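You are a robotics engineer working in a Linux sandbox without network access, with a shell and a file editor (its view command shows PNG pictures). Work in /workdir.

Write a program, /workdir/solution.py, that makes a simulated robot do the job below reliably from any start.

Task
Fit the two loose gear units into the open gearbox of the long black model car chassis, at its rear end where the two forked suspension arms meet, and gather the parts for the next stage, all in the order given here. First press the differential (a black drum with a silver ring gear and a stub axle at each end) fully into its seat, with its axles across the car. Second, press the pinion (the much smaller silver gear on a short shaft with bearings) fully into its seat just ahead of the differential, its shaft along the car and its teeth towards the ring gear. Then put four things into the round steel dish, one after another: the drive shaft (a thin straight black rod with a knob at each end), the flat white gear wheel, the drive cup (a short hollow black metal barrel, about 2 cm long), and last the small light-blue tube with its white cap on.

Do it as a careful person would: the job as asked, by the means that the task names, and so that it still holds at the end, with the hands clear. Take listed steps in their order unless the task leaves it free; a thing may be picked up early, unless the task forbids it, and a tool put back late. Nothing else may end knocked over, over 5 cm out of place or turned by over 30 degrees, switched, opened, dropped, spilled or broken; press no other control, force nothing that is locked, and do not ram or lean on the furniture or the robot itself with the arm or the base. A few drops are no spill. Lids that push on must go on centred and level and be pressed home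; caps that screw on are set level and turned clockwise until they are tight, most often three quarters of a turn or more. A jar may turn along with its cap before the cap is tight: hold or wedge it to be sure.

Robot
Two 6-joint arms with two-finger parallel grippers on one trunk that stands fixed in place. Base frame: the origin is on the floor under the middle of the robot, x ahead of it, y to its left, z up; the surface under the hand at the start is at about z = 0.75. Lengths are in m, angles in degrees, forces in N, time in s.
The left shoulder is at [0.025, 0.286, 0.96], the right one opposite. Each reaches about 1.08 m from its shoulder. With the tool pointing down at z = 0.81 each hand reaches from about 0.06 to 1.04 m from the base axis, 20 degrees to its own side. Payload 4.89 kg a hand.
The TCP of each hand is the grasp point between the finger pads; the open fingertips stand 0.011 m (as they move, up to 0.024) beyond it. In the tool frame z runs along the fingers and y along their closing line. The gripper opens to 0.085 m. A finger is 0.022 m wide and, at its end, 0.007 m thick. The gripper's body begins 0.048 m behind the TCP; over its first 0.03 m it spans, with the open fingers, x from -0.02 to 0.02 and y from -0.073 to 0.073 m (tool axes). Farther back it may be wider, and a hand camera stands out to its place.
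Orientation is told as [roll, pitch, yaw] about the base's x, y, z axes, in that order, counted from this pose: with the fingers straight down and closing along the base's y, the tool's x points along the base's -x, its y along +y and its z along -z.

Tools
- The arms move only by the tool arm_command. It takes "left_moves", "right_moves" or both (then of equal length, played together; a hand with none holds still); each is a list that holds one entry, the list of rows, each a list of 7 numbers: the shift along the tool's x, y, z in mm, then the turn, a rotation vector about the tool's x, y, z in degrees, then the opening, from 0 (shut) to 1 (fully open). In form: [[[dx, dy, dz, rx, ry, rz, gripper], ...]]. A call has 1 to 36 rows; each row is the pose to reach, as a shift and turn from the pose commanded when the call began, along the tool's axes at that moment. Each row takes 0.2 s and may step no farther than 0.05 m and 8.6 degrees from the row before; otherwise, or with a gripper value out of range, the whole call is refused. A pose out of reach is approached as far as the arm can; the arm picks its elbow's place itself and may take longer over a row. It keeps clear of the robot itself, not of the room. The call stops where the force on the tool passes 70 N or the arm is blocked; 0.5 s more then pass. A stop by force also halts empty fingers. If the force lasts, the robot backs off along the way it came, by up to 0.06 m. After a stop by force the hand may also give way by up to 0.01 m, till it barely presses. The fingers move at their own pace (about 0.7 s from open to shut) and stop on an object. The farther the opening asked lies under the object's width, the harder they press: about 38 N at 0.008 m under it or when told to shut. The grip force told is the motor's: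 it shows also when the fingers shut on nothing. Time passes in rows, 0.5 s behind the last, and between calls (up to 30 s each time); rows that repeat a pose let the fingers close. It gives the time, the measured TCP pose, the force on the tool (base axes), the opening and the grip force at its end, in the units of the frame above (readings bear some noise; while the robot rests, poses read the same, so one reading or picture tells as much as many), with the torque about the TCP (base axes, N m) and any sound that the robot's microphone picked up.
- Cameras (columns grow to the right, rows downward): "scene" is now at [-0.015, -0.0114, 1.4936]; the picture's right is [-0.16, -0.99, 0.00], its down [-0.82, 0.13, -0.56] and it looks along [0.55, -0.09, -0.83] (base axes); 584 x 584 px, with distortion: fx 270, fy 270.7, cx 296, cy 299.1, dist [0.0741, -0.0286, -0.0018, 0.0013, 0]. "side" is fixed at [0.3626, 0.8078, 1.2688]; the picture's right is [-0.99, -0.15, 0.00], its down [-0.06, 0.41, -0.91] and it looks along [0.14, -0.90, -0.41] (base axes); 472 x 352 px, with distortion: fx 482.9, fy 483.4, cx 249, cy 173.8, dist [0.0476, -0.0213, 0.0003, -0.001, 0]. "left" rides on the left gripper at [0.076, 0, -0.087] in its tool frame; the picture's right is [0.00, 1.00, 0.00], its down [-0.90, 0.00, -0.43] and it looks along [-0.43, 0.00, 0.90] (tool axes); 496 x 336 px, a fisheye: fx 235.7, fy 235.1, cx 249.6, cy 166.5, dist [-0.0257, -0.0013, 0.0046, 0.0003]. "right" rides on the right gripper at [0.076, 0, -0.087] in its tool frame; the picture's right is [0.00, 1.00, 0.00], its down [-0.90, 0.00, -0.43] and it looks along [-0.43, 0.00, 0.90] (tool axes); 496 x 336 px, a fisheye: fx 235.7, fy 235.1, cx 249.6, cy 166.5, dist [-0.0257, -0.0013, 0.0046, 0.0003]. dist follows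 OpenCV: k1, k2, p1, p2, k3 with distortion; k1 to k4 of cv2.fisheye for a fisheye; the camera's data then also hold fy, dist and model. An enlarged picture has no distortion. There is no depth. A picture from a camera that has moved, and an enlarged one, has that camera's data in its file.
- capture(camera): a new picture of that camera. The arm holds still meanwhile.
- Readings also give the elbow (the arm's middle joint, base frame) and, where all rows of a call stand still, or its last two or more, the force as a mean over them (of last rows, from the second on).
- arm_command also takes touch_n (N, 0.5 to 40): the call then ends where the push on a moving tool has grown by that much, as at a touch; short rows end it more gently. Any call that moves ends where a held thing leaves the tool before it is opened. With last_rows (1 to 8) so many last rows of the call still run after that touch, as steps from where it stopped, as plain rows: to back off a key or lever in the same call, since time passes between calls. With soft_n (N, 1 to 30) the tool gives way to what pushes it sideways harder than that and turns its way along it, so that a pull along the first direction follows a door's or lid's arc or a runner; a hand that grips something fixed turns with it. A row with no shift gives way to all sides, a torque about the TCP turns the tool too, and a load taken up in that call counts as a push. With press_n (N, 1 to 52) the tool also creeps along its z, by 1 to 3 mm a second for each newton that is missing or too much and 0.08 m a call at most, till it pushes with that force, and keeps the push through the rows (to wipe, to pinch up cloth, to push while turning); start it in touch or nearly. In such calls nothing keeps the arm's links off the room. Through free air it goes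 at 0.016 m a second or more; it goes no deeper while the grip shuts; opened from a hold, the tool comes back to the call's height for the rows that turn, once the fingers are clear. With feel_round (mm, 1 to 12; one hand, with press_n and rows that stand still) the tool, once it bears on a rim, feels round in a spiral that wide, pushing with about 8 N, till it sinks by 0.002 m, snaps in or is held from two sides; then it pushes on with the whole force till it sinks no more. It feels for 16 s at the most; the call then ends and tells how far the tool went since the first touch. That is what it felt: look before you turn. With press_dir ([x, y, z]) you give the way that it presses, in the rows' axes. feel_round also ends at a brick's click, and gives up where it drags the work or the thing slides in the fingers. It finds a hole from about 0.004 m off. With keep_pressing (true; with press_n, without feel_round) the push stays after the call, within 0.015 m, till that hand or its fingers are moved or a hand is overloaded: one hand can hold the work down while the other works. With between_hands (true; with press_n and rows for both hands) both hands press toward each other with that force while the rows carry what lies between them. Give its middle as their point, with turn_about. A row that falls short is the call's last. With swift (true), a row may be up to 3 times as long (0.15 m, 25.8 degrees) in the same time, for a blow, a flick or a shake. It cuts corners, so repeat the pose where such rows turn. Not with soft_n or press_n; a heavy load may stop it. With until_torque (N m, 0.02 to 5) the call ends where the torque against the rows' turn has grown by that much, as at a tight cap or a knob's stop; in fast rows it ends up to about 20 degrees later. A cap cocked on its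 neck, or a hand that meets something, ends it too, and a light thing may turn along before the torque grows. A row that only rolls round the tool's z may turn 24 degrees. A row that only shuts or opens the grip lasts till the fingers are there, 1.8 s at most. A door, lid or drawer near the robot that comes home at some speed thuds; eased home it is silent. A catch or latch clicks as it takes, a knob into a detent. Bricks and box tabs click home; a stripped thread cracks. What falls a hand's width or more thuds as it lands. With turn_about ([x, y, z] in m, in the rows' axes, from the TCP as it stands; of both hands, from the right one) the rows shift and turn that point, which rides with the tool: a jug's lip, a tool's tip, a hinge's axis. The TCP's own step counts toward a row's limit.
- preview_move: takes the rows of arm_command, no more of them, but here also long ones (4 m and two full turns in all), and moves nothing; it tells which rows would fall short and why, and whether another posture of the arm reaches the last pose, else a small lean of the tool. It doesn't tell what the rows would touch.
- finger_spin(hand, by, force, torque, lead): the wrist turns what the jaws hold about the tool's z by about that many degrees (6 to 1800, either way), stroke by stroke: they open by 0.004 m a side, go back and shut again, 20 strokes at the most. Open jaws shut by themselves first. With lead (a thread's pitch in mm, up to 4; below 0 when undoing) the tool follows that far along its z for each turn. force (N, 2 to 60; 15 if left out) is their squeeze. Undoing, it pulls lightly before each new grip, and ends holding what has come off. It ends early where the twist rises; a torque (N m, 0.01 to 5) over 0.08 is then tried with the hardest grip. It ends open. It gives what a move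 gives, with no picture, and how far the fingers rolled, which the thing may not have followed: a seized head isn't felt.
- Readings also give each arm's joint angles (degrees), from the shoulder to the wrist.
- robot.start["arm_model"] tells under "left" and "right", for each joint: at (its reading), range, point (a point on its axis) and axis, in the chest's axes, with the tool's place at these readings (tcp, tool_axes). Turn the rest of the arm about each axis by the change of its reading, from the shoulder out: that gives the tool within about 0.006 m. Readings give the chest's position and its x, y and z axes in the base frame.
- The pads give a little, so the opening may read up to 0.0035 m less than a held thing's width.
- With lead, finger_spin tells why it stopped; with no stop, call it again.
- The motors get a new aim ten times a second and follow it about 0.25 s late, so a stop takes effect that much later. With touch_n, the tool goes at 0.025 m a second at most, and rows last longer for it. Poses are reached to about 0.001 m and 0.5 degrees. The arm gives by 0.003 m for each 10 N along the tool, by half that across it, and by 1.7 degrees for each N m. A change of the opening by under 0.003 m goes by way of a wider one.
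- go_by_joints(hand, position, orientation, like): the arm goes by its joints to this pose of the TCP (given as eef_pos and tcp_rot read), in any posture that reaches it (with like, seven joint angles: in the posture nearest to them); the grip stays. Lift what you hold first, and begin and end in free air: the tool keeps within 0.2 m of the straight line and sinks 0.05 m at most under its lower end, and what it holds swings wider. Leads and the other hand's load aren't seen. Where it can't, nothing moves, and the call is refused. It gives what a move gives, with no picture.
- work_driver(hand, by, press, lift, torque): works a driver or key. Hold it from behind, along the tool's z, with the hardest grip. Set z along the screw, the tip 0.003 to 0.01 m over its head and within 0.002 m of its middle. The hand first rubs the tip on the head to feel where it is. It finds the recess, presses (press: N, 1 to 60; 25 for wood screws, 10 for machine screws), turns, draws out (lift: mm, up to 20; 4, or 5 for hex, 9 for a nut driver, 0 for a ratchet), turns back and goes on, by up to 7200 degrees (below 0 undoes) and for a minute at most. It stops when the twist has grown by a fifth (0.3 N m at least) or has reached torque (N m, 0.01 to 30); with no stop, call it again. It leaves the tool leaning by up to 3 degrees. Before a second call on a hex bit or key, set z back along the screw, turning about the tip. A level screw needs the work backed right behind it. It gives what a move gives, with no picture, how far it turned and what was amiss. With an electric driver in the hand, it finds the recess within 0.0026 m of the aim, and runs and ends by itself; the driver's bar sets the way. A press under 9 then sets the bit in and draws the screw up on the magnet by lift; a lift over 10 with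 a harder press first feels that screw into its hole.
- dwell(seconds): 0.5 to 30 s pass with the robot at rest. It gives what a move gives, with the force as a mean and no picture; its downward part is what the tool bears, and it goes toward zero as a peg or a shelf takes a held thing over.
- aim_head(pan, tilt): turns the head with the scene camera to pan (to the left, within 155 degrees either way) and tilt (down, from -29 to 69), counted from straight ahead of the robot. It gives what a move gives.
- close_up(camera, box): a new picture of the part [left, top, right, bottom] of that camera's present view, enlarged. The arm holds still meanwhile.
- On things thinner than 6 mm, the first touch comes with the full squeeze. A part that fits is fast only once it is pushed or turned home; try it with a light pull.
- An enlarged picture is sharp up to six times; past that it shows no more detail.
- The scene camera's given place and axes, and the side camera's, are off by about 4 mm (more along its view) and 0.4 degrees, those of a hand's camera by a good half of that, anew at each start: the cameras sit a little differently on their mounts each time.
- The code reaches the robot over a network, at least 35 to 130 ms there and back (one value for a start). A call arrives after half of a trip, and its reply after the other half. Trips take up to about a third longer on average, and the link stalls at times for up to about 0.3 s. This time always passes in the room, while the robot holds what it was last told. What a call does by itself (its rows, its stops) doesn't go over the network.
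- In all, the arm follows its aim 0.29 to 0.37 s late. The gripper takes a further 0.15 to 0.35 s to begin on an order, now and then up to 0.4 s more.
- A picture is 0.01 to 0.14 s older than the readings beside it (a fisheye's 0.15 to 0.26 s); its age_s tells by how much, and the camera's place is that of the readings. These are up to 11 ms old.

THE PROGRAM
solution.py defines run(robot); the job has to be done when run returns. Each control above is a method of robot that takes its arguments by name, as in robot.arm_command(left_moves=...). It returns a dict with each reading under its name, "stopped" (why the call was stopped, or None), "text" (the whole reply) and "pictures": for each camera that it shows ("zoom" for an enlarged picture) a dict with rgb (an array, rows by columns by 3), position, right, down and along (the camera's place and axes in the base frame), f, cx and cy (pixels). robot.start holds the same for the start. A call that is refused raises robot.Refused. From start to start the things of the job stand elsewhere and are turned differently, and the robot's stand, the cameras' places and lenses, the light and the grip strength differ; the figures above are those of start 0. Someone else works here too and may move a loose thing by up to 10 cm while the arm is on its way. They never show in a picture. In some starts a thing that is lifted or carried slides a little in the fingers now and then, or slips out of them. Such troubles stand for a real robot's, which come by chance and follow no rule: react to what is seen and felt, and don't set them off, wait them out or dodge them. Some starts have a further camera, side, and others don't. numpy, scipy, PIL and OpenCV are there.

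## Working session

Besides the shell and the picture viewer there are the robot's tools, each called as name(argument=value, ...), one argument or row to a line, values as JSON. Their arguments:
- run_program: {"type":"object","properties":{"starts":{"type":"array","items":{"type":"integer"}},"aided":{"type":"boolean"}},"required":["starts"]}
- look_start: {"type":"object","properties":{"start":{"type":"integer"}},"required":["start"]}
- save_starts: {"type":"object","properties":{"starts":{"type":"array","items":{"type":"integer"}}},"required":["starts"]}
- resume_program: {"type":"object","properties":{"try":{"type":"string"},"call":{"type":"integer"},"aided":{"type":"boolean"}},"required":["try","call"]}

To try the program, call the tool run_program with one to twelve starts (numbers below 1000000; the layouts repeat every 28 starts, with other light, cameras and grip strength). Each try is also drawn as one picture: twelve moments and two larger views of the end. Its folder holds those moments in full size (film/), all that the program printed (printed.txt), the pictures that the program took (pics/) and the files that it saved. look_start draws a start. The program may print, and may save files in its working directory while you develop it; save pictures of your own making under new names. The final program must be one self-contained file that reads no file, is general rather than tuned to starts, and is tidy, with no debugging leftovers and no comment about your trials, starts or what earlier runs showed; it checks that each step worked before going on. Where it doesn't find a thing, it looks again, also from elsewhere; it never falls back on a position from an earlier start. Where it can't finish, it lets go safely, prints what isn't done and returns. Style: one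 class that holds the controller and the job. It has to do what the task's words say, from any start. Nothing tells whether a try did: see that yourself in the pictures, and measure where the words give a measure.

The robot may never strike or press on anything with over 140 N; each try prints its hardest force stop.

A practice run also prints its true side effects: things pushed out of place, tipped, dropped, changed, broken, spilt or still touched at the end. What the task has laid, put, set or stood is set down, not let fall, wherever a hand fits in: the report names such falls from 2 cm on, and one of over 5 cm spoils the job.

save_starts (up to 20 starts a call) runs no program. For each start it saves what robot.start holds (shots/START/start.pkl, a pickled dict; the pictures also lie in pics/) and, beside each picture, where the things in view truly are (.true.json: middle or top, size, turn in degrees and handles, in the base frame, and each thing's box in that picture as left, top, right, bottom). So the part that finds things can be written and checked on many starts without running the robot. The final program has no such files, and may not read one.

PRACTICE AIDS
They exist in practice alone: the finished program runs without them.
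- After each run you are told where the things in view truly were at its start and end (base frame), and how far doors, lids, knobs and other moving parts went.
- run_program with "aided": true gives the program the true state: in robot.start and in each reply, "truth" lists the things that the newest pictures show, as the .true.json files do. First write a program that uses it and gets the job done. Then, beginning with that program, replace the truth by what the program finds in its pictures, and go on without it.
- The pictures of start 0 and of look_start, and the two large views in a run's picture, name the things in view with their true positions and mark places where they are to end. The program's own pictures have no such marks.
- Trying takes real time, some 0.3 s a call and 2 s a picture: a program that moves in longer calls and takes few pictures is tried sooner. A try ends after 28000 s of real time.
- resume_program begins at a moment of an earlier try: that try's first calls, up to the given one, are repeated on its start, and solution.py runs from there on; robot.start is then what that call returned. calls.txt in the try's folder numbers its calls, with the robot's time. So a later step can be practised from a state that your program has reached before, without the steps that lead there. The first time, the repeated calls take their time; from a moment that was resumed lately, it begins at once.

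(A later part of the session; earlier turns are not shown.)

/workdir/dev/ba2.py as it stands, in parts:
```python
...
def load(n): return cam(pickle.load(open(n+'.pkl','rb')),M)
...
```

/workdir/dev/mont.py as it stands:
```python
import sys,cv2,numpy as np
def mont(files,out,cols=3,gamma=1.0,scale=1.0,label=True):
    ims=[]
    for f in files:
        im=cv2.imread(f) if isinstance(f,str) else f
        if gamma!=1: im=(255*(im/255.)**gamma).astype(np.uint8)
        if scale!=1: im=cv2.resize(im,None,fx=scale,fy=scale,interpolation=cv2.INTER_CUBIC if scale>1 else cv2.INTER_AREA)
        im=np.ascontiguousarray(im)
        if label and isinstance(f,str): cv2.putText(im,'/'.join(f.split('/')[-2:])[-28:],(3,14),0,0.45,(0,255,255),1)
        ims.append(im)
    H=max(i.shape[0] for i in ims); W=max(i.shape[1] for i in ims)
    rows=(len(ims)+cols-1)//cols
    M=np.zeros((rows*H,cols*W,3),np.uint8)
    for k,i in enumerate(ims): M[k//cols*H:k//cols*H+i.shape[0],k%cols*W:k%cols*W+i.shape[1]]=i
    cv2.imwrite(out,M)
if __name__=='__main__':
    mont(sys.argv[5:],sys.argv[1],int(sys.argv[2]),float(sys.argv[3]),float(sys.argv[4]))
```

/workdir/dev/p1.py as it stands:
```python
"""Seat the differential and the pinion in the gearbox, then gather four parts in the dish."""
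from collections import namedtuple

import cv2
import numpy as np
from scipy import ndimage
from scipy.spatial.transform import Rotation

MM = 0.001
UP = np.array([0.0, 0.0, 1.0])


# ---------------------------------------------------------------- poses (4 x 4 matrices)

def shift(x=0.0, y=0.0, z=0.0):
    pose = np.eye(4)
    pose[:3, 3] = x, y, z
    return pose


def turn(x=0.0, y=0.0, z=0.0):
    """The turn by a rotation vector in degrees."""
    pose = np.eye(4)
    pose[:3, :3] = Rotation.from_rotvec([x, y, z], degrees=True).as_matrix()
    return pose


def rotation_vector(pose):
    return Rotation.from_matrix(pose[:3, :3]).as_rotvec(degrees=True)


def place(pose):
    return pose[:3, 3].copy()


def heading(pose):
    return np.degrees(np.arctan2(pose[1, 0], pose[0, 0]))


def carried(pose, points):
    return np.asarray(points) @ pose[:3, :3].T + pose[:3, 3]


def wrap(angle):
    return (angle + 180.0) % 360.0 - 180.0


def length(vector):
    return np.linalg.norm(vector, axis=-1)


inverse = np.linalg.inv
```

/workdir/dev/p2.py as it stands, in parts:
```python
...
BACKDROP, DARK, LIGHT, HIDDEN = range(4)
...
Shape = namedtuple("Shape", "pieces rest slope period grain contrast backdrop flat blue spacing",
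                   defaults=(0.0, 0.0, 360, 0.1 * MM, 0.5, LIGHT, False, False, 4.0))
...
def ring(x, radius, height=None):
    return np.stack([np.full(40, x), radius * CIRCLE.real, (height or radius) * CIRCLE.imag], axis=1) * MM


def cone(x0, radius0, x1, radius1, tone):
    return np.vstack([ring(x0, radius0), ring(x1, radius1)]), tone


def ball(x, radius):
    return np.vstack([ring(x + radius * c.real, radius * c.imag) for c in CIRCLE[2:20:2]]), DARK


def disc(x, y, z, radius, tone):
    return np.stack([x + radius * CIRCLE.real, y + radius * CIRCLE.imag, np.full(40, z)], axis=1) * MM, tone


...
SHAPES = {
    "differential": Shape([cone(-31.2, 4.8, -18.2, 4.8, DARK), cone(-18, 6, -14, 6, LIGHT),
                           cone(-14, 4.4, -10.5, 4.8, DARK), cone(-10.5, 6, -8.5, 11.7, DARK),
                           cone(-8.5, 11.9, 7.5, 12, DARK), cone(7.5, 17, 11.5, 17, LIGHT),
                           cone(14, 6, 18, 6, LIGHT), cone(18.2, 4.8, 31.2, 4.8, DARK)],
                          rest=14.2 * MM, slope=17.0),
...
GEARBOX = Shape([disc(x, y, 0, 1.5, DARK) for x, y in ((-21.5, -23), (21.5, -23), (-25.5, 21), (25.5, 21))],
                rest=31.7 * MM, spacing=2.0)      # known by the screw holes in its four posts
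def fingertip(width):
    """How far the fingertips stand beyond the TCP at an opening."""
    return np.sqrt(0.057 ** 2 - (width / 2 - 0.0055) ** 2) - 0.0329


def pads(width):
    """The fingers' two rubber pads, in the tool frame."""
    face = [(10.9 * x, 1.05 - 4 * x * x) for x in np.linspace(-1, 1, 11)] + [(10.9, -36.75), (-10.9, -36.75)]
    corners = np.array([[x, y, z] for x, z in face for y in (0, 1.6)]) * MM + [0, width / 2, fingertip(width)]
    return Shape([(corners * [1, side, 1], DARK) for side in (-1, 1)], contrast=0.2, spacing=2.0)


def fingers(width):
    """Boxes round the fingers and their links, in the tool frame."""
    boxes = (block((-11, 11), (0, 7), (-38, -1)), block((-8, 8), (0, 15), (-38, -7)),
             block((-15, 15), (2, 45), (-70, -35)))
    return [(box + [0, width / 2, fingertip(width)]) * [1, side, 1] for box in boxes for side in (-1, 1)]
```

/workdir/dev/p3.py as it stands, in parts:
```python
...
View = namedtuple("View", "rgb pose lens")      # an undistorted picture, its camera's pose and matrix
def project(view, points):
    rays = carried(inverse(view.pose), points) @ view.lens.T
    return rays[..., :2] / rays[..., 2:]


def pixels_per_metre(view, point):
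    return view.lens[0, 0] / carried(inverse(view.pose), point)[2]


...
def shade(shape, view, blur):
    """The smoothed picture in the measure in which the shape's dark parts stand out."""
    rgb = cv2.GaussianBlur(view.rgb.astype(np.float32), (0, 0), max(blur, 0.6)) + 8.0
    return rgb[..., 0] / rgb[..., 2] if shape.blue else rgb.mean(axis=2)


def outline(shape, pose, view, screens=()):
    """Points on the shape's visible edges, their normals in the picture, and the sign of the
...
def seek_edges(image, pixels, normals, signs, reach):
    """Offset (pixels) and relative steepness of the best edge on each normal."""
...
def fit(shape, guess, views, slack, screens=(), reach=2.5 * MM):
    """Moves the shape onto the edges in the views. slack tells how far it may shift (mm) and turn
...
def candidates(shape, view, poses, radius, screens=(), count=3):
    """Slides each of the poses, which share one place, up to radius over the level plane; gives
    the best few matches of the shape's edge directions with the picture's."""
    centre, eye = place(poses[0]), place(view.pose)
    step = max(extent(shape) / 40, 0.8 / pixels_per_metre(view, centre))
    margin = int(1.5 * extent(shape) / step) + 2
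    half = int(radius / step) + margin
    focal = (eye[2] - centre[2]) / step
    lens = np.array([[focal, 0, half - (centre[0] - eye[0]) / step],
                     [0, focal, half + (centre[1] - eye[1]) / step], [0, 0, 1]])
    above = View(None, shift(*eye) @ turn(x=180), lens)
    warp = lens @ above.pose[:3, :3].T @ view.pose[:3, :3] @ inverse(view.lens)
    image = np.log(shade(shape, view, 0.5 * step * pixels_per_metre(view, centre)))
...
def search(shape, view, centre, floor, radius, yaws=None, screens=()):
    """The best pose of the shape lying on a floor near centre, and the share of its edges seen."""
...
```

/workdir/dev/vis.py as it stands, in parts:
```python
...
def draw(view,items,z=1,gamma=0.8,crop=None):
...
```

run_program(
  starts=[2,26,50],
  aided=true,
)

```text
start 2: the program ran to its end; ended at 143 s after 72 calls; force stops 0; side effects: none; picture: runs/011_start2/film.png
truly, at the start (base frame, m): model car chassis middle [0.843, -0.171, 0.766], turned -179.0 degrees; drive shaft middle [0.42, -0.168, 0.753], turned -69.0 degrees; steel parts dish middle [0.405, 0.006, 0.76], turned -167.0 degrees; spur gear middle [0.37, -0.245, 0.752], turned -170.0 degrees; drive cup middle [0.754, 0.132, 0.756], turned 47.0 degrees; thread lock tube middle [0.679, 0.238, 0.756], turned 39.0 degrees; white cap middle [0.66, 0.261, 0.758], turned 39.0 degrees; small screwdriver middle [0.585, 0.314, 0.758], turned 7.0 degrees; cocktail stick middle [0.723, 0.242, 0.751], turned -18.0 degrees; 3 mm silver hex key middle [0.562, 0.359, 0.751], turned -10.0 degrees; crown gear middle [0.567, -0.05, 0.765], turned to -0.0 degrees (shut 0.0, open 360.0); differential middle [0.564, -0.05, 0.764], turned 180.0 degrees; gearbox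 cover middle [0.688, -0.182, 0.761], turned 176.0 degrees; art brush middle [0.615, 0.43, 0.755], turned 2.0 degrees; cocktail stick middle [0.785, 0.275, 0.751], turned -59.0 degrees; 2 mm black hex key middle [0.65, 0.075, 0.751], turned -102.0 degrees
truly, at the end (base frame, m): model car chassis middle [0.843, -0.171, 0.766], turned -179.0 degrees; drive shaft middle [0.42, -0.168, 0.753], turned -69.0 degrees; steel parts dish middle [0.405, 0.006, 0.76], turned -167.0 degrees; spur gear middle [0.37, -0.245, 0.752], turned -170.0 degrees; drive cup middle [0.754, 0.132, 0.756], turned 47.0 degrees; thread lock tube middle [0.679, 0.238, 0.756], turned 39.0 degrees; parts scale tare button middle [0.529, 0.545, 0.769], slid to -0.0 (shut 0.0, open 0.002); model shock absorber middle [0.516, -0.565, 0.757], turned -90.0 degrees; model shock absorber middle [0.516, -0.6, 0.757], turned -90.0 degrees; hub carrier middle [0.517, -0.512, 0.766], turned -120.0 degrees; shock absorber rod middle [0.542, -0.565, 0.757], slid to -0.0 (shut 0.0, open 0.011); shock absorber rod middle [0.542, -0.6, 0.757], slid to -0.0 (shut 0.0, open 0.011); hub carrier middle [0.518, -0.464, 0.766], turned -70.0 degrees; tester knob middle [0.62, -0.545, 0.782], turned to 45.0 degrees (shut 0.0, open 135.0); instruction sheet middle [0.335, 0.7, 0.75], its own corners [[0.223, 0.763, 0.75], [0.238, 0.615, 0.75], [0.447, 0.637, 0.75], [0.432, 0.784, 0.75]], 100% lying open; parts scale middle [0.615, 0.6, 0.759], turned -90.0 degrees
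truly, parts that move: crown gear turns from 0 (shut) to 360 (open) degrees: -0 at the start, -0 to -0 on the way, -0 at the end; parts scale tare button slides from 0 (shut) to 2 (open) mm: -0 at the start, -0 to -0 on the way, -0 at the end; shock absorber rod slides from 0 (shut) to 11 (open) mm: -0 at the start, -0 to -0 on the way, -0 at the end; tester switch slides from 0 (shut) to 10 (open) mm: 0 at the start, 0 to 0 on the way, 0 at the end; tester knob turns from 0 (shut) to 135 (open) degrees: 45 at the start, 45 to 45 on the way, 45 at the end; pinion shaft turns from 0 (shut) to 360 (open) degrees: -0 at the start, -0 to -0 on the way, -0 at the end; right suspension arm turns from 0 (shut) to 22 (open) degrees: -0 at the start, -0 to -0 on the way, -0 at the end; left suspension arm turns from 0 (shut) to 22 (open) degrees: -0 at the start, -0 to -0 on the way, -0 at the end
left [ 1.93  0.3  -4.51] [ 0.08 -0.11 -0.06] [0.36 0.42 0.85]
right [ 2.57 -0.67 -1.94] [ 0.19  0.11 -0.12] [ 0.36 -0.42  0.85]
0 (np.float64(20.63860363037688), np.float64(27.08139839309808)) [20.6, 68.1, 0.0, 27.0, 95.0, 89.9, 19.7] [ 0.45  2.23 -0.1 ] [ 0.45  2.23 -0.1 ]
0 (np.float64(20.505928260726506), np.float64(28.28028887799483)) [20.5, 67.4, 0.0, 28.2, 95.7, 90.0, -70.6] [ 0.15 -0.37  1.7 ] [ 0.15 -0.37  1.7 ]

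start 26: the program ran to its end; ended at 146 s after 72 calls; force stops 0; side effects: none; picture: runs/011_start26/film.png
truly, at the start (base frame, m): model car chassis middle [0.877, -0.193, 0.766], turned 176.0 degrees; drive shaft middle [0.45, -0.093, 0.753], turned 38.0 degrees; steel parts dish middle [0.392, 0.071, 0.76], turned 148.0 degrees; spur gear middle [0.334, -0.147, 0.752], turned -157.0 degrees; drive cup middle [0.754, 0.132, 0.756], turned 47.0 degrees; thread lock tube middle [0.679, 0.238, 0.756], turned 39.0 degrees; gearbox cover middle [0.688, -0.182, 0.761], turned 176.0 degrees; model rear wing middle [0.69, -0.4, 0.781], turned -6.0 degrees; small screwdriver middle [0.585, 0.314, 0.758], turned 7.0 degrees; crown gear middle [0.567, -0.05, 0.765], turned to -0.0 degrees (shut 0.0, open 360.0); differential middle [0.564, -0.05, 0.764], turned 180.0 degrees; white cap middle [0.66, 0.261, 0.758], turned 39.0 degrees; hub carrier middle [0.518, -0.464, 0.766], turned -70.0 degrees; 3 mm silver hex key middle [0.562, 0.359, 0.751], turned -10.0 degrees; pinion shaft middle [0.55, 0.051, 0.756], turned to -0.0 degrees (shut 0.0, open 360.0); pinion in its bearings middle [0.55, 0.05, 0.756], turned 180.0 degrees
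truly, at the end (base frame, m): model car chassis middle [0.877, -0.193, 0.766], turned 176.0 degrees; drive shaft middle [0.45, -0.093, 0.753], turned 38.0 degrees; steel parts dish middle [0.392, 0.071, 0.76], turned 148.0 degrees; spur gear middle [0.334, -0.147, 0.752], turned -157.0 degrees; drive cup middle [0.754, 0.132, 0.756], turned 47.0 degrees; thread lock tube middle [0.679, 0.238, 0.756], turned 39.0 degrees; parts scale tare button middle [0.529, 0.545, 0.769], slid to -0.0 (shut 0.0, open 0.002); model shock absorber middle [0.516, -0.565, 0.757], turned -90.0 degrees; model shock absorber middle [0.516, -0.6, 0.757], turned -90.0 degrees; hub carrier middle [0.517, -0.512, 0.766], turned -120.0 degrees; shock absorber rod middle [0.542, -0.565, 0.757], slid to -0.0 (shut 0.0, open 0.011); shock absorber rod middle [0.542, -0.6, 0.757], slid to -0.0 (shut 0.0, open 0.011); hub carrier middle [0.518, -0.464, 0.766], turned -70.0 degrees; tester switch middle [0.59, -0.54, 0.78], slid to 0.0 (shut 0.0, open 0.01); tester knob middle [0.62, -0.545, 0.782], turned to 45.0 degrees (shut 0.0, open 135.0); instruction sheet middle [0.335, 0.7, 0.75], its own corners [[0.223, 0.763, 0.75], [0.238, 0.615, 0.75], [0.447, 0.637, 0.75], [0.432, 0.784, 0.75]], 100% lying open
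truly, parts that move: crown gear turns from 0 (shut) to 360 (open) degrees: -0 at the start, -0 to -0 on the way, -0 at the end; pinion shaft turns from 0 (shut) to 360 (open) degrees: -0 at the start, -0 to -0 on the way, -0 at the end; parts scale tare button slides from 0 (shut) to 2 (open) mm: -0 at the start, -0 to -0 on the way, -0 at the end; shock absorber rod slides from 0 (shut) to 11 (open) mm: -0 at the start, -0 to -0 on the way, -0 at the end; tester switch slides from 0 (shut) to 10 (open) mm: 0 at the start, 0 to 0 on the way, 0 at the end; tester knob turns from 0 (shut) to 135 (open) degrees: 45 at the start, 45 to 45 on the way, 45 at the end; right suspension arm turns from 0 (shut) to 22 (open) degrees: -0 at the start, -0 to -0 on the way, -0 at the end; left suspension arm turns from 0 (shut) to 22 (open) degrees: -0 at the start, -0 to -0 on the way, -0 at the end
left [-4.08  1.51  3.3 ] [-0.03 -0.03 -0.06] [0.36 0.42 0.85]
right [0.7  2.71 0.97] [-0.15  0.07  0.02] [ 0.36 -0.42  0.85]
6 (np.float64(18.757989493649507), np.float64(22.621623622808546)) [18.8, 71.1, 0.0, 22.7, 99.5, 92.1, 22.6] [-2.27  0.55 -1.5 ] [-2.27  0.55 -1.4 ]
6 (np.float64(18.655320001834152), np.float64(18.858956838229535)) [18.7, 72.7, 0.0, 19.0, 97.3, 92.4, -67.5] [ 2.53 -0.75  2.  ] [ 2.53 -0.75  2.  ]

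start 50: the program ran to its end; ended at 143 s after 72 calls; force stops 0; side effects: none; picture: runs/011_start50/film.png
truly, at the start (base frame, m): model car chassis middle [0.943, -0.171, 0.766], turned -179.0 degrees; drive shaft middle [0.47, -0.136, 0.753], turned -34.0 degrees; steel parts dish middle [0.525, -0.004, 0.76], turned -160.0 degrees; spur gear middle [0.45, -0.262, 0.752], turned 117.0 degrees; drive cup middle [0.854, 0.132, 0.756], turned 47.0 degrees; thread lock tube middle [0.779, 0.238, 0.756], turned 39.0 degrees; steel washer middle [0.552, -0.013, 0.755], turned -160.0 degrees; crown gear middle [0.667, -0.05, 0.765], turned to -0.0 degrees (shut 0.0, open 360.0); steel washer middle [0.548, 0.008, 0.755], turned -120.0 degrees; small screwdriver middle [0.685, 0.314, 0.758], turned 7.0 degrees; pinion shaft middle [0.65, 0.051, 0.756], turned to -0.0 degrees (shut 0.0, open 360.0); pinion in its bearings middle [0.65, 0.05, 0.756], turned 180.0 degrees; 3 mm silver hex key middle [0.662, 0.359, 0.751], turned -10.0 degrees; gearbox cover middle [0.788, -0.182, 0.761], turned 176.0 degrees; white cap middle [0.76, 0.261, 0.758], turned 39.0 degrees; hub carrier middle [0.618, -0.464, 0.766], turned -70.0 degrees
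truly, at the end (base frame, m): model car chassis middle [0.943, -0.171, 0.766], turned -179.0 degrees; drive shaft middle [0.47, -0.136, 0.753], turned -34.0 degrees; steel parts dish middle [0.525, -0.004, 0.76], turned -160.0 degrees; spur gear middle [0.45, -0.262, 0.752], turned 117.0 degrees; drive cup middle [0.854, 0.132, 0.756], turned 47.0 degrees; thread lock tube middle [0.779, 0.238, 0.756], turned 39.0 degrees; instruction sheet middle [0.435, 0.7, 0.75], its own corners [[0.323, 0.763, 0.75], [0.338, 0.615, 0.75], [0.547, 0.637, 0.75], [0.532, 0.784, 0.75]], 100% lying open; parts scale tare button middle [0.629, 0.545, 0.769], slid to -0.0 (shut 0.0, open 0.002); model shock absorber middle [0.616, -0.565, 0.757], turned -90.0 degrees; hub carrier middle [0.617, -0.512, 0.766], turned -120.0 degrees; model shock absorber middle [0.616, -0.6, 0.757], turned -90.0 degrees; hub carrier middle [0.618, -0.464, 0.766], turned -70.0 degrees; shock absorber rod middle [0.642, -0.565, 0.757], slid to -0.0 (shut 0.0, open 0.011); shock absorber rod middle [0.642, -0.6, 0.757], slid to -0.0 (shut 0.0, open 0.011); tester switch middle [0.69, -0.54, 0.78], slid to 0.0 (shut 0.0, open 0.01); tester knob middle [0.72, -0.545, 0.782], turned to 45.0 degrees (shut 0.0, open 135.0)
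truly, parts that move: crown gear turns from 0 (shut) to 360 (open) degrees: -0 at the start, -0 to -0 on the way, -0 at the end; pinion shaft turns from 0 (shut) to 360 (open) degrees: -0 at the start, -0 to -0 on the way, -0 at the end; parts scale tare button slides from 0 (shut) to 2 (open) mm: -0 at the start, -0 to -0 on the way, -0 at the end; shock absorber rod slides from 0 (shut) to 11 (open) mm: -0 at the start, -0 to -0 on the way, -0 at the end; tester switch slides from 0 (shut) to 10 (open) mm: 0 at the start, 0 to 0 on the way, 0 at the end; tester knob turns from 0 (shut) to 135 (open) degrees: 45 at the start, 45 to 45 on the way, 45 at the end; right suspension arm turns from 0 (shut) to 22 (open) degrees: -0 at the start, -0 to -0 on the way, -0 at the end; left suspension arm turns from 0 (shut) to 22 (open) degrees: -0 at the start, -0 to -0 on the way, -0 at the end
left [-2.76  0.33  3.41] [0.07 0.02 0.22] [0.36 0.42 0.85]
right [-2.15 -1.26  1.98] [-0.07  0.05 -0.15] [ 0.36 -0.42  0.85]
22 (np.float64(20.209143431962154), np.float64(23.714978366486722)) [20.2, 73.6, 0.0, 23.7, 118.1, 97.1, 18.0] [-0.25 -0.27 -0.2 ] [-0.25 -0.37 -0.1 ]
22 (np.float64(20.188513285939177), np.float64(24.389777718365504)) [20.2, 73.2, 0.0, 24.4, 118.5, 96.9, -72.3] [-1.15 -0.17  0.7 ] [-1.15 -0.17  0.7 ]
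```

```bash
cd /workdir; cat >> dev/vis.py <<'E'
def l2(f):
    d=pickle.load(open(f+'.pkl','rb')); return View(*d['view']),d
RUNS=['runs/010_start8','runs/011_start2','runs/011_start26','runs/011_start50']
E
cat > dev/t6.py <<'E'
from vis import *
from scipy.optimize import least_squares
H=np.array([[-21.5,-23,0],[21.5,-23,0],[-25.5,21,0],[25.5,21,0]])*MM
one=Shape([disc(0,0,0,1.5,DARK)],spacing=20)
ims=[]
for run in RUNS:
    O=[];Ps=[];Vs=[]
    for k in range(7):
        v,d=l2(f'{run}/g{k}'); c=d['T']['model car chassis']+[0.01,.18,0]
        scr=[carried(d['tool'],b) for b in fingers(.085)]
        t=time.time(); P,s=search(GEARBOX,v,c,.75,.03,np.arange(-8,6,2),scr); t=time.time()-t
        P,s2=fit(GEARBOX,P,[v],(3,3,3,0,0,3),scr,reach=MM); Ps.append((P,s,s2,t)); Vs.append(v)
        if k<2: ims.append(draw(v,[(GEARBOX,P,scr)],gamma=.6))
        for i,h in enumerate(H):
            Q,s=fit(one,P@shift(*h),[v],(3,3,0,0,0,0),scr,reach=MM)
            if s>.7: O.append((v,d,i,project(v,place(Q))))
    G0=Ps[0][0]
    def res(x): return np.concatenate([project(v._replace(pose=d['tool']@shift(*x[:3]*MM)@turn(*x[3:6])@d['mount']),carried(G0@shift(*x[6:9]*MM)@turn(z=x[9]),H[i]))-u for v,d,i,u in O])
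    r=least_squares(res,np.zeros(10),loss='soft_l1'); x=r.x; G=G0@shift(*x[6:9]*MM)@turn(z=x[9])
    print(run,len(O),'rms',r.fun.std().round(2),'mount err',x[:6],'G',place(G)*1000,heading(G).round(2))
    for P,s,s2,t in Ps[:4]: print('   ',place(inverse(G)@P)*1000,(heading(P)-heading(G)).round(2),round(s,2),round(s2,2),round(t,1))
    P,s=fit(GEARBOX,G0,Vs[:2],(3,3,3,0,0,3),reach=MM); print('   two',place(inverse(G)@P)*1000)
mont(ims,'v/a.png',4,scale=.8)
E
python3 dev/t6.py
```

```text
Traceback (most recent call last):
  File "/workdir/dev/t6.py", line 12, in <module>
    P,s2=fit(GEARBOX,P,[v],(3,3,3,0,0,3),scr,reach=MM); Ps.append((P,s,s2,t)); Vs.append(v)
         ~~~^^^^^^^^^^^^^^^^^^^^^^^^^^^^^^^^^^^^^^^^^^
  File "<string>", line 219, in fit
  File "<string>", line 37, in heading
TypeError: 'NoneType' object is not subscriptable
```

View /workdir/v/a.png

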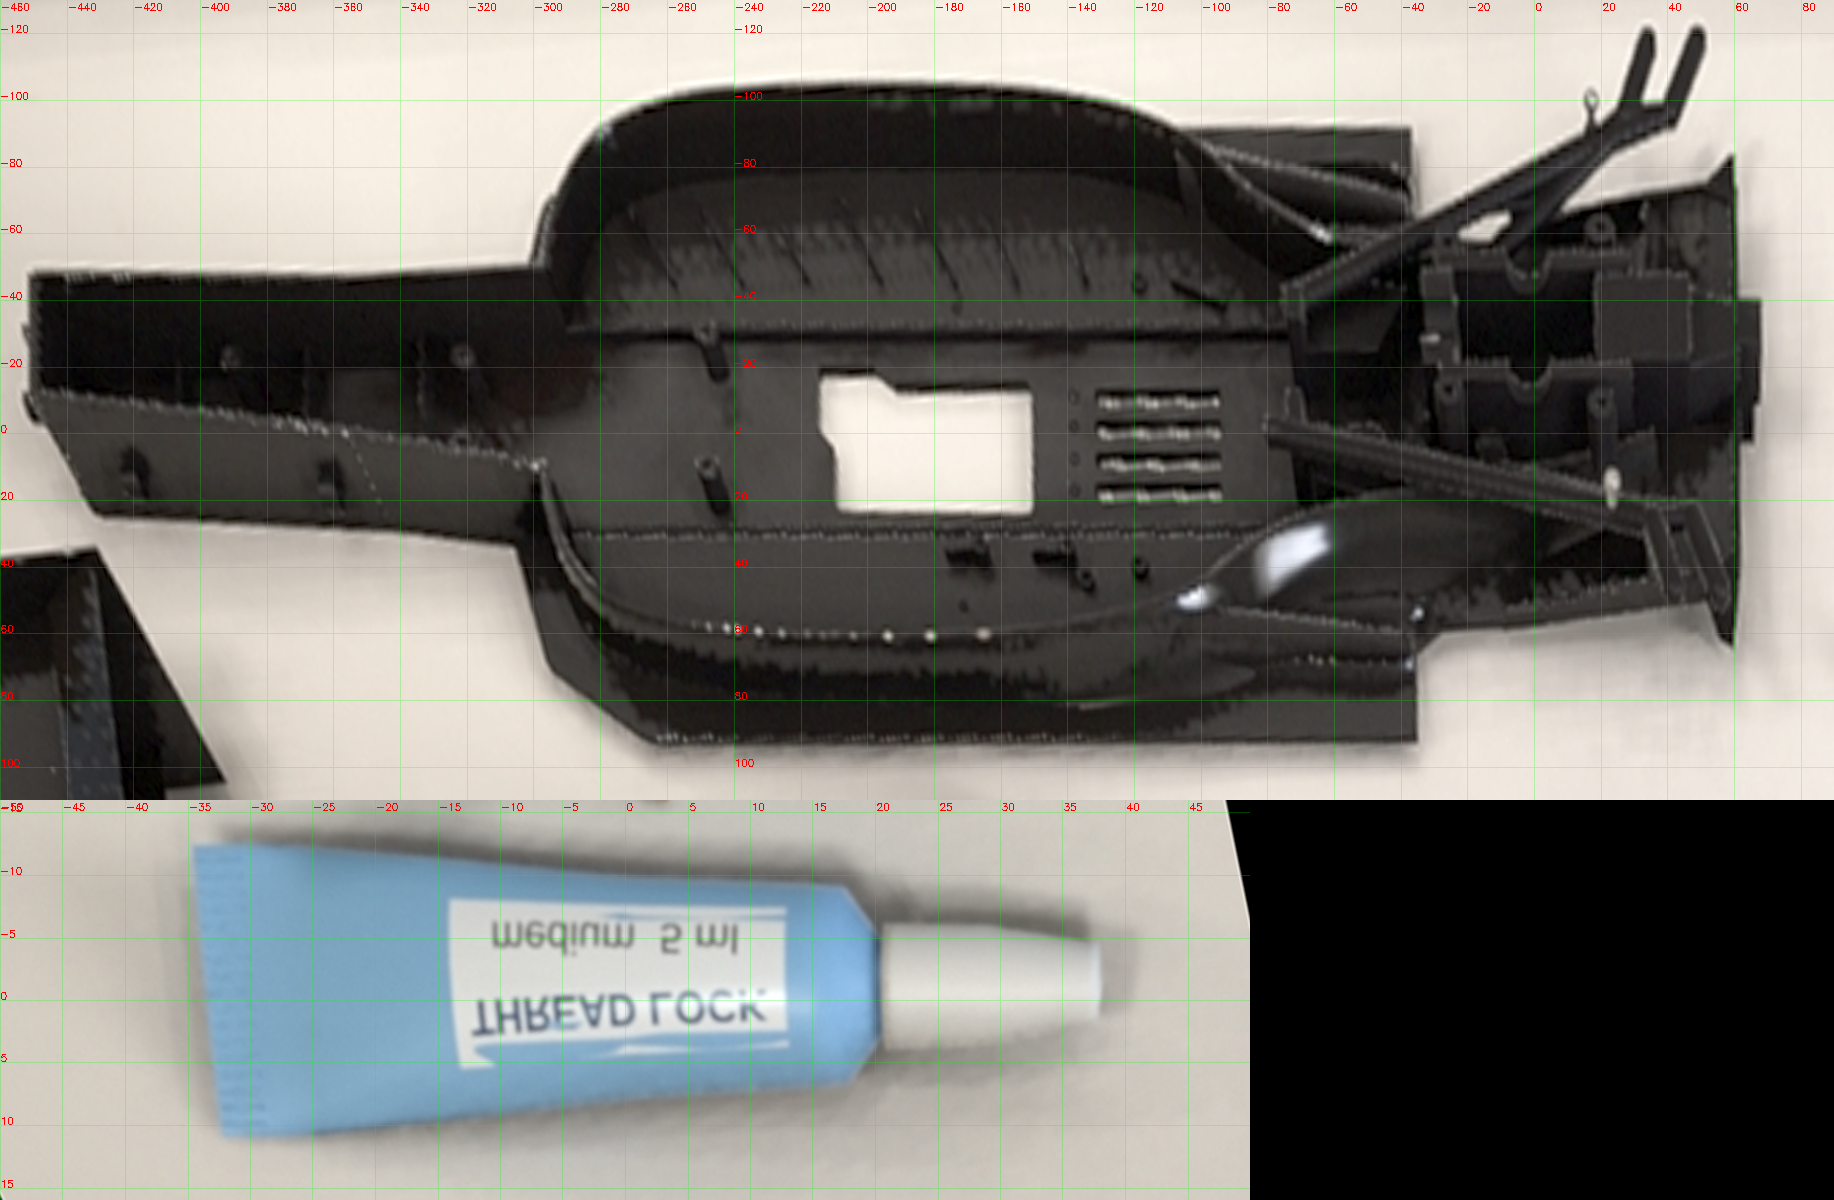

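```bash
cd /workdir; sed -i 's|step = max(extent(shape) / 40,|step = max(extent(shape) * shape.spacing / 160,|' dev/p3.py; sed -i 's|        P,s2=fit(GEARBOX,P,\[v\],(3,3,3|        if P is None: print(run,k,"none"); continue\n&|' dev/t6.py; python3 dev/t6.py
```

```text
runs/010_start8 5 none
runs/010_start8 6 none
runs/010_start8 20 rms 0.39 mount err [0.29 0.03 6.21 0.11 0.06 0.18] G [842.65 -85.03 775.3 ] 0.56
    [0.29 0.06 6.36] 0.2 1.0 1.0 0.2
    [-0.01  0.17  6.62] 0.18 1.0 1.0 0.2
    [0.12 0.   6.48] 0.15 1.0 1.0 0.2
    [0.42 0.34 6.17] 0.14 1.0 1.0 0.2
   two [0.05 0.08 6.8 ]
runs/011_start2 5 none
runs/011_start2 6 none
runs/011_start2 20 rms 0.23 mount err [  0.28   0.16 -18.16   0.12  -0.07  -0.06] G [842.65  15.05 799.98] 0.76
    [  0.23  -0.09 -18.28] -0.08 1.0 1.0 0.2
    [  0.05   0.29 -18.26] -0.1 1.0 1.0 0.2
    [  0.17  -0.26 -18.2 ] -0.13 1.0 1.0 0.2
    [ -0.04   0.12 -17.88] -0.07 1.0 1.0 0.2
   two [  0.03   0.   -17.83]
runs/011_start26 5 none
runs/011_start26 6 none
runs/011_start26 20 rms 0.37 mount err [ 0.29 -0.01  1.5  -0.05  0.    0.15] G [890.61  -7.24 780.27] -3.75
    [0.2  0.06 1.39] 0.18 1.0 1.0 0.2
    [-0.09  0.27  1.31] 0.14 1.0 1.0 0.2
    [-0.06 -0.22  1.66] 0.14 1.0 1.0 0.2
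    [ 0.05 -0.04  1.88] 0.13 1.0 1.0 0.2
   two [-0.05  0.07  1.7 ]
runs/011_start50 0 none
runs/011_start50 1 none
runs/011_start50 5 none
runs/011_start50 6 none
runs/011_start50 12 rms 0.13 mount err [ 0.11 -0.05  1.38 -0.08  0.03  0.11] G [943.01  15.1  780.21] 0.53
    [-0.15 -0.11  1.2 ] 0.13 1.0 1.0 0.2
    [-0.13 -0.12  1.35] 0.13 1.0 1.0 0.2
    [-0.35  0.15  1.55] 0.15 1.0 1.0 0.2
   two [-0.15 -0.1   1.29]
```

```bash
cd /workdir; sed -i 's|return rays\[..., :2\] / rays\[..., 2:\]|return rays[..., :2] / np.maximum(rays[..., 2:], 10 * MM)|' dev/p3.py; python3 dev/t6.py
```

```text
runs/010_start8 28 rms 0.49 mount err [0.31 0.   0.17 0.08 0.03 0.25] G [842.71 -85.1  781.4 ] 0.49
    [0.24 0.13 0.26] 0.27 1.0 1.0 0.2
    [-0.06  0.24  0.52] 0.25 1.0 1.0 0.2
    [0.07 0.07 0.37] 0.22 1.0 1.0 0.2
    [0.37 0.41 0.07] 0.21 1.0 1.0 0.2
   two [-0.01  0.15  0.7 ]
runs/011_start2 28 rms 0.28 mount err [ 0.3   0.16 -0.16  0.12 -0.06 -0.01] G [842.65  15.02 781.93] 0.72
    [ 0.22 -0.05 -0.24] -0.04 1.0 1.0 0.2
    [ 0.04  0.32 -0.21] -0.06 1.0 1.0 0.2
    [ 0.16 -0.23 -0.16] -0.09 1.0 1.0 0.2
    [-0.05  0.15  0.16] -0.03 1.0 1.0 0.2
   two [0.02 0.04 0.22]
runs/011_start26 28 rms 0.56 mount err [ 0.17 -0.05  0.49 -0.04  0.02  0.2 ] G [890.52  -7.29 781.36] -3.81
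    [0.29 0.12 0.3 ] 0.24 1.0 1.0 0.2
    [-0.    0.33  0.22] 0.19 1.0 1.0 0.2
    [ 0.03 -0.16  0.57] 0.19 1.0 1.0 0.2
    [0.14 0.02 0.79] 0.18 1.0 1.0 0.2
   two [0.04 0.13 0.61]
runs/011_start50 28 rms 0.37 mount err [ 0.31  0.04  0.03 -0.02 -0.12  0.18] G [942.8   15.06 781.6 ] 0.48
    [ 0.18 -0.23  0.26] 0.13 1.0 1.0 0.2
    [0.05 0.14 0.09] 0.2 1.0 1.0 0.2
    [ 0.05 -0.07 -0.19] 0.17 1.0 1.0 0.2
    [ 0.07 -0.08 -0.04] 0.17 1.0 1.0 0.2
   two [-0.02 -0.13  0.51]
```

```bash
cd /workdir; cat > dev/t7.py <<'E'
from vis import *
from scipy.optimize import least_squares
ERR=dict(zip(RUNS,[[0.31,0,0.17,0.08,0.03,0.1],[0.3,0.16,-0.16,0.12,-0.06,-0.01],[0.17,-0.05,0.49,-0.04,0.02,0.1],[0.31,0.04,0.03,-0.02,-0.12,0.1]]))
def cal(run,n):
    v,d=l2(f'{run}/{n}'); x=np.array(ERR[run]) if d['hand']=='right' else np.array([.27,0,0,0,0,0])
    M=shift(*x[:3]*MM)@turn(*x[3:])@d['mount']
    return v._replace(pose=M if n.startswith('cal') else d['tool']@M),d
def tune(mk,x,groups,slack,its=4,prior=.3):
    x=np.array(x,float); x0=x.copy()
    for it in range(its):
        A=[];sh=mk(x); S=[]
        for g in groups:
            g[0],s=fit(sh,g[0],g[1],slack,reach=1.5*MM); S.append(s)
            for v in g[1]:
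                P,n,s=outline(sh,g[0],v); u=project(v,P); sc=pixels_per_metre(v,place(g[0])); b=max(.7,sh.grain*sc)
                off,st=seek_edges(shade(sh,v,b),u,n,s,max(.8*MM*sc,2*b)); ok=st*2.5*b>.2*sh.contrast
                H=[cv2.convexHull(project(v,carried(g[0],c)).astype(np.float32)) for c,_ in sh.pieces]
                A.append((v,g[0],(u+off[:,None]*n)[ok],[np.argmin([abs(cv2.pointPolygonTest(h,tuple(p),True)) for h in H]) for p in u[ok]],sc))
        def res(x):
            o=[];sh=mk(x)
            for v,T,q,side,sc in A:
                H=[cv2.convexHull(project(v,carried(T,c)).astype(np.float32)) for c,_ in sh.pieces]
                o+=[cv2.pointPolygonTest(H[k],tuple(p),True)/sc*1000 for p,k in zip(q,side)]
            return np.r_[o,(x-x0)*prior]
        r=least_squares(lambda y:res(y-100),x+100,diff_step=1e-4,loss='cauchy',f_scale=.2,max_nfev=8); x=r.x-100
    print(x,np.median(abs(r.fun)).round(3),np.array(S))
    for g in groups: print('   ',(place(g[0])-g[2])*1000,heading(g[0]).round(1),np.degrees(np.arcsin(g[0][2,0])).round(1))
    return draw(groups[1][1][-1],[(mk(x),groups[1][0])])
def grp(k,n,off,key='drive cup'):
    G=[]
    for run in RUNS:
        V=[cal(run,k+y) for y in('90','0')]; c=V[0][1]['T'][key]+off; c[2]=.75
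        G.append([search(SHAPES[n],V[0][0],c,.75,.01)[0],[v for v,d in V],c])
    return G
if __name__=='__main__':
  def mkp(x):
    face=[(x[0]*t,x[1]-x[2]*t*t) for t in np.linspace(-1,1,11)]+[(x[0],-x[3]),(-x[0],-x[3])]
    c=np.array([[a,y,z] for a,z in face for y in(x[4],x[5])])*MM+[0,.0425,fingertip(.085)]
    return pads(.085)._replace(pieces=[(c*[1,s,1],DARK) for s in(-1,1)])
  tune(mkp,[10.9,1.05,4,36.75,0,1.6],[[np.eye(4),[cal(r,'cal_right')[0]],0] for r in RUNS],(0,)*6,prior=.01)
  S=SHAPES; ims=[]; sl=(3,3,3,0,3,3)
  ims.append(tune(lambda x:S['differential']._replace(pieces=[cone(-x[0],x[1],-x[2],x[1],DARK),cone(-x[2],x[3],-x[4],x[3],LIGHT),cone(-x[4],x[5],x[6],x[7],DARK),cone(x[6],x[7],x[8],x[9],DARK),cone(x[8],x[9],x[15],x[10],DARK),cone(x[15],x[10],x[11],x[10],DARK),cone(x[11],x[16],x[12],x[13],LIGHT),cone(x[12],x[13],x[14],x[13],LIGHT),cone(x[14],x[3],x[2],x[3],LIGHT),cone(x[2],x[1],x[0],x[1],DARK)]),[31.2,4.8,18,6,14,4.4,-10.5,4.8,-9,10,12,6,8,17,11,-7.5,12.5],grp('diff','differential',[-.19,-.182,0]),sl))
  ims.append(tune(lambda x:S['pinion']._replace(pieces=[cone(x[0],x[1],-x[2],x[1],DARK),cone(-x[2],x[3],-x[8],x[3],LIGHT),cone(-x[8],x[9],x[8],x[9],DARK),cone(x[8],x[3],x[2],x[3],LIGHT),cone(x[4],x[5],x[6],x[7],LIGHT)]),[-15.7,2.85,4.5,5.8,6.5,5.7,11.8,3.6,.5,5.5],grp('pinion','pinion',[-.204,-.082,0]),sl))
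  ims.append(tune(lambda x:S['drive shaft']._replace(pieces=[cone(-27,x[0],27,x[0],DARK),ball(-x[1],x[2]),ball(x[1],x[2])]),[1.75,29,3],grp('shaft','drive shaft',0,'drive shaft'),sl))
  tune(lambda x:S['drive cup']._replace(pieces=[cone(-x[0],x[1],x[0],x[1],DARK)]),[9,6],grp('cup','drive cup',0),sl)
  ims.append(tune(lambda x:S['tube']._replace(pieces=[(np.vstack([ring(-35,x[0],.6),ring(x[1],x[2])]),DARK),cone(x[1],x[2],x[3],x[4],DARK)]),[11,16,7,18.5,4.3],grp('tube','tube',0,'thread lock tube'),sl))
  tune(lambda x:S['dish']._replace(pieces=[disc(0,0,0,x[0],LIGHT)]),[51],grp('dish','dish',0,'steel parts dish'),(3,3,3,0,0,0))
  mont(ims,'v/a.png',4)
E
python3 dev/t7.py
```

```text
[10.99  1.3   1.87 36.44  0.21  1.72] 0.095 [0.97 0.88 0.93 0.97]
    [0. 0. 0.] 0.0 0.0
    [0. 0. 0.] 0.0 0.0
    [0. 0. 0.] 0.0 0.0
    [0. 0. 0.] 0.0 0.0
[ 30.86   4.8   17.85   5.96  14.1    4.07 -10.67   4.98  -8.26  10.87  11.86   6.76   8.01  16.74  11.15  -6.56  16.91] 0.111 [0.89 0.88 0.88 0.87]
    [ 0.19 -0.   13.53] -0.3 17.3
    [ 0.02 -0.17 14.21] -0.2 17.5
    [ 0.08 -0.01 13.39] -0.3 17.3
    [ 0.16 -0.1  13.93] -0.1 17.1
[-15.12   2.83   4.32   5.76   6.9    5.89  11.59   3.13   0.34   5.71] 0.06 [0.92 0.92 0.92 0.94]
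    [-0.01 -0.35  5.04] 90.2 0.5
    [-0.05 -0.14  5.46] 89.9 0.3
    [ 0.03 -0.34  5.05] 89.8 -0.1
    [-0.14 -0.29  5.55] 89.8 0.2
[ 1.64 29.04  2.89] 0.051 [0.96 0.99 0.8  0.97]
    [0.27 0.24 1.57] 127.4 -1.0
    [-0.15 -0.03  3.2 ] 111.0 -0.1
    [-0.04 -0.2   2.53] 38.4 0.1
    [0.55 0.2  1.67] 145.2 -0.6
[8.97 6.15] 0.056 [0.95 0.95 0.95 0.95]
    [-0.39 -0.4   6.19] 138.0 1.9
    [-0.45 -0.23  5.93] 137.9 2.3
    [-0.45 -0.49  6.23] 137.7 1.7
    [-0.35 -0.27  6.16] 137.9 2.1
[12.12 16.81  6.79 19.87  3.22] 0.179 [0.85 0.86 0.81 0.87]
    [-0.32 -1.01  9.86] 131.9 8.2
    [-0.24 -1.21  9.6 ] 132.2 8.7
    [ 0.03 -0.9   9.42] 132.0 8.8
    [-0.25 -0.34  9.05] 132.0 8.2
[51.38] 0.261 [0.83 0.89 0.88 0.85]
    [-0.38 -0.57 20.77] 0.0 0.0
    [-0.1  -0.62 21.32] 0.0 0.0
    [-0.11 -0.81 20.78] 0.0 0.0
    [-0.24 -0.52 21.03] 0.0 0.0
```

View /workdir/v/a.png

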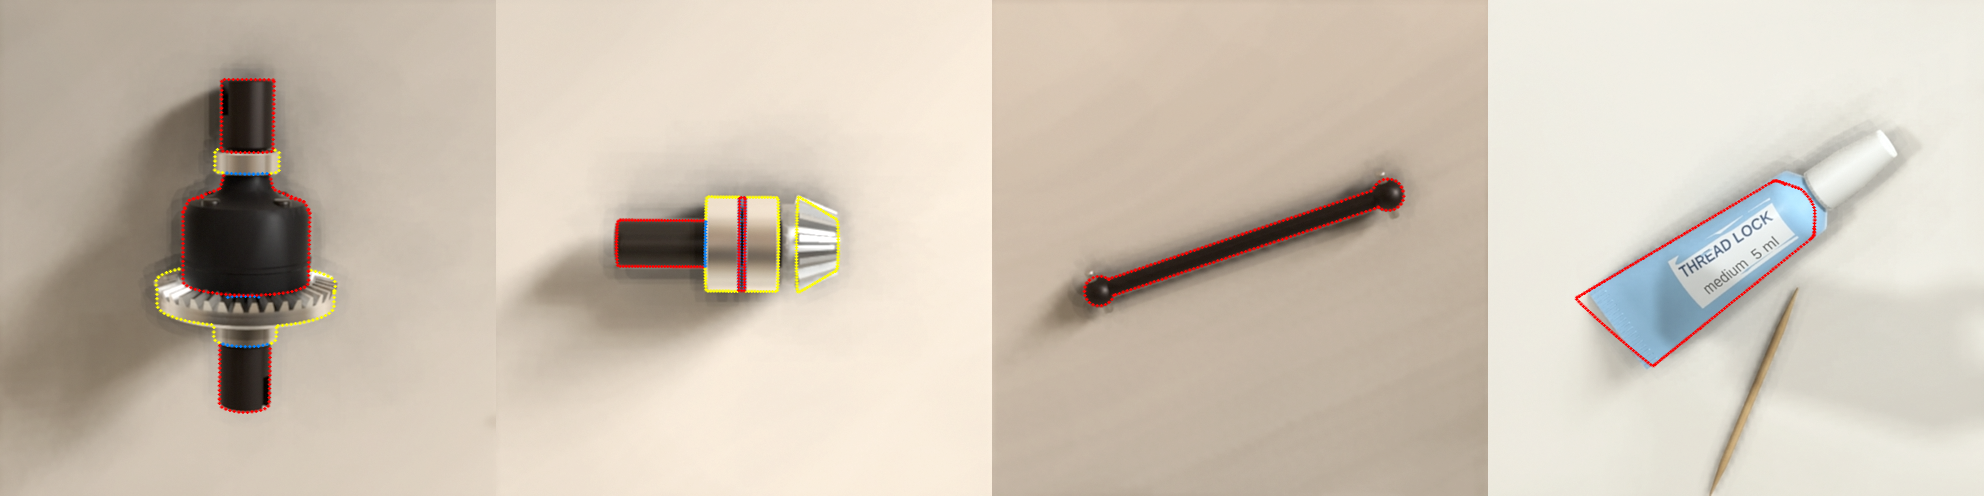

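```bash
cd /workdir; cat > dev/t8.py <<'E'
from t7 import *
ims=[]
for r in RUNS:
    v,d=cal(r,'cal_right'); im=draw(v,[(pads(.085),np.eye(4))],2); print(d['w'],v.lens[0,0]); ims.append(np.hstack([im[220:800,20:270],im[220:800,-270:-20]]))
mont(ims,'v/b.png',4)
E
python3 dev/t8.py
```

```text
0.0854 362.9
0.085 362.9
0.0852 362.9
0.0853 362.9
```

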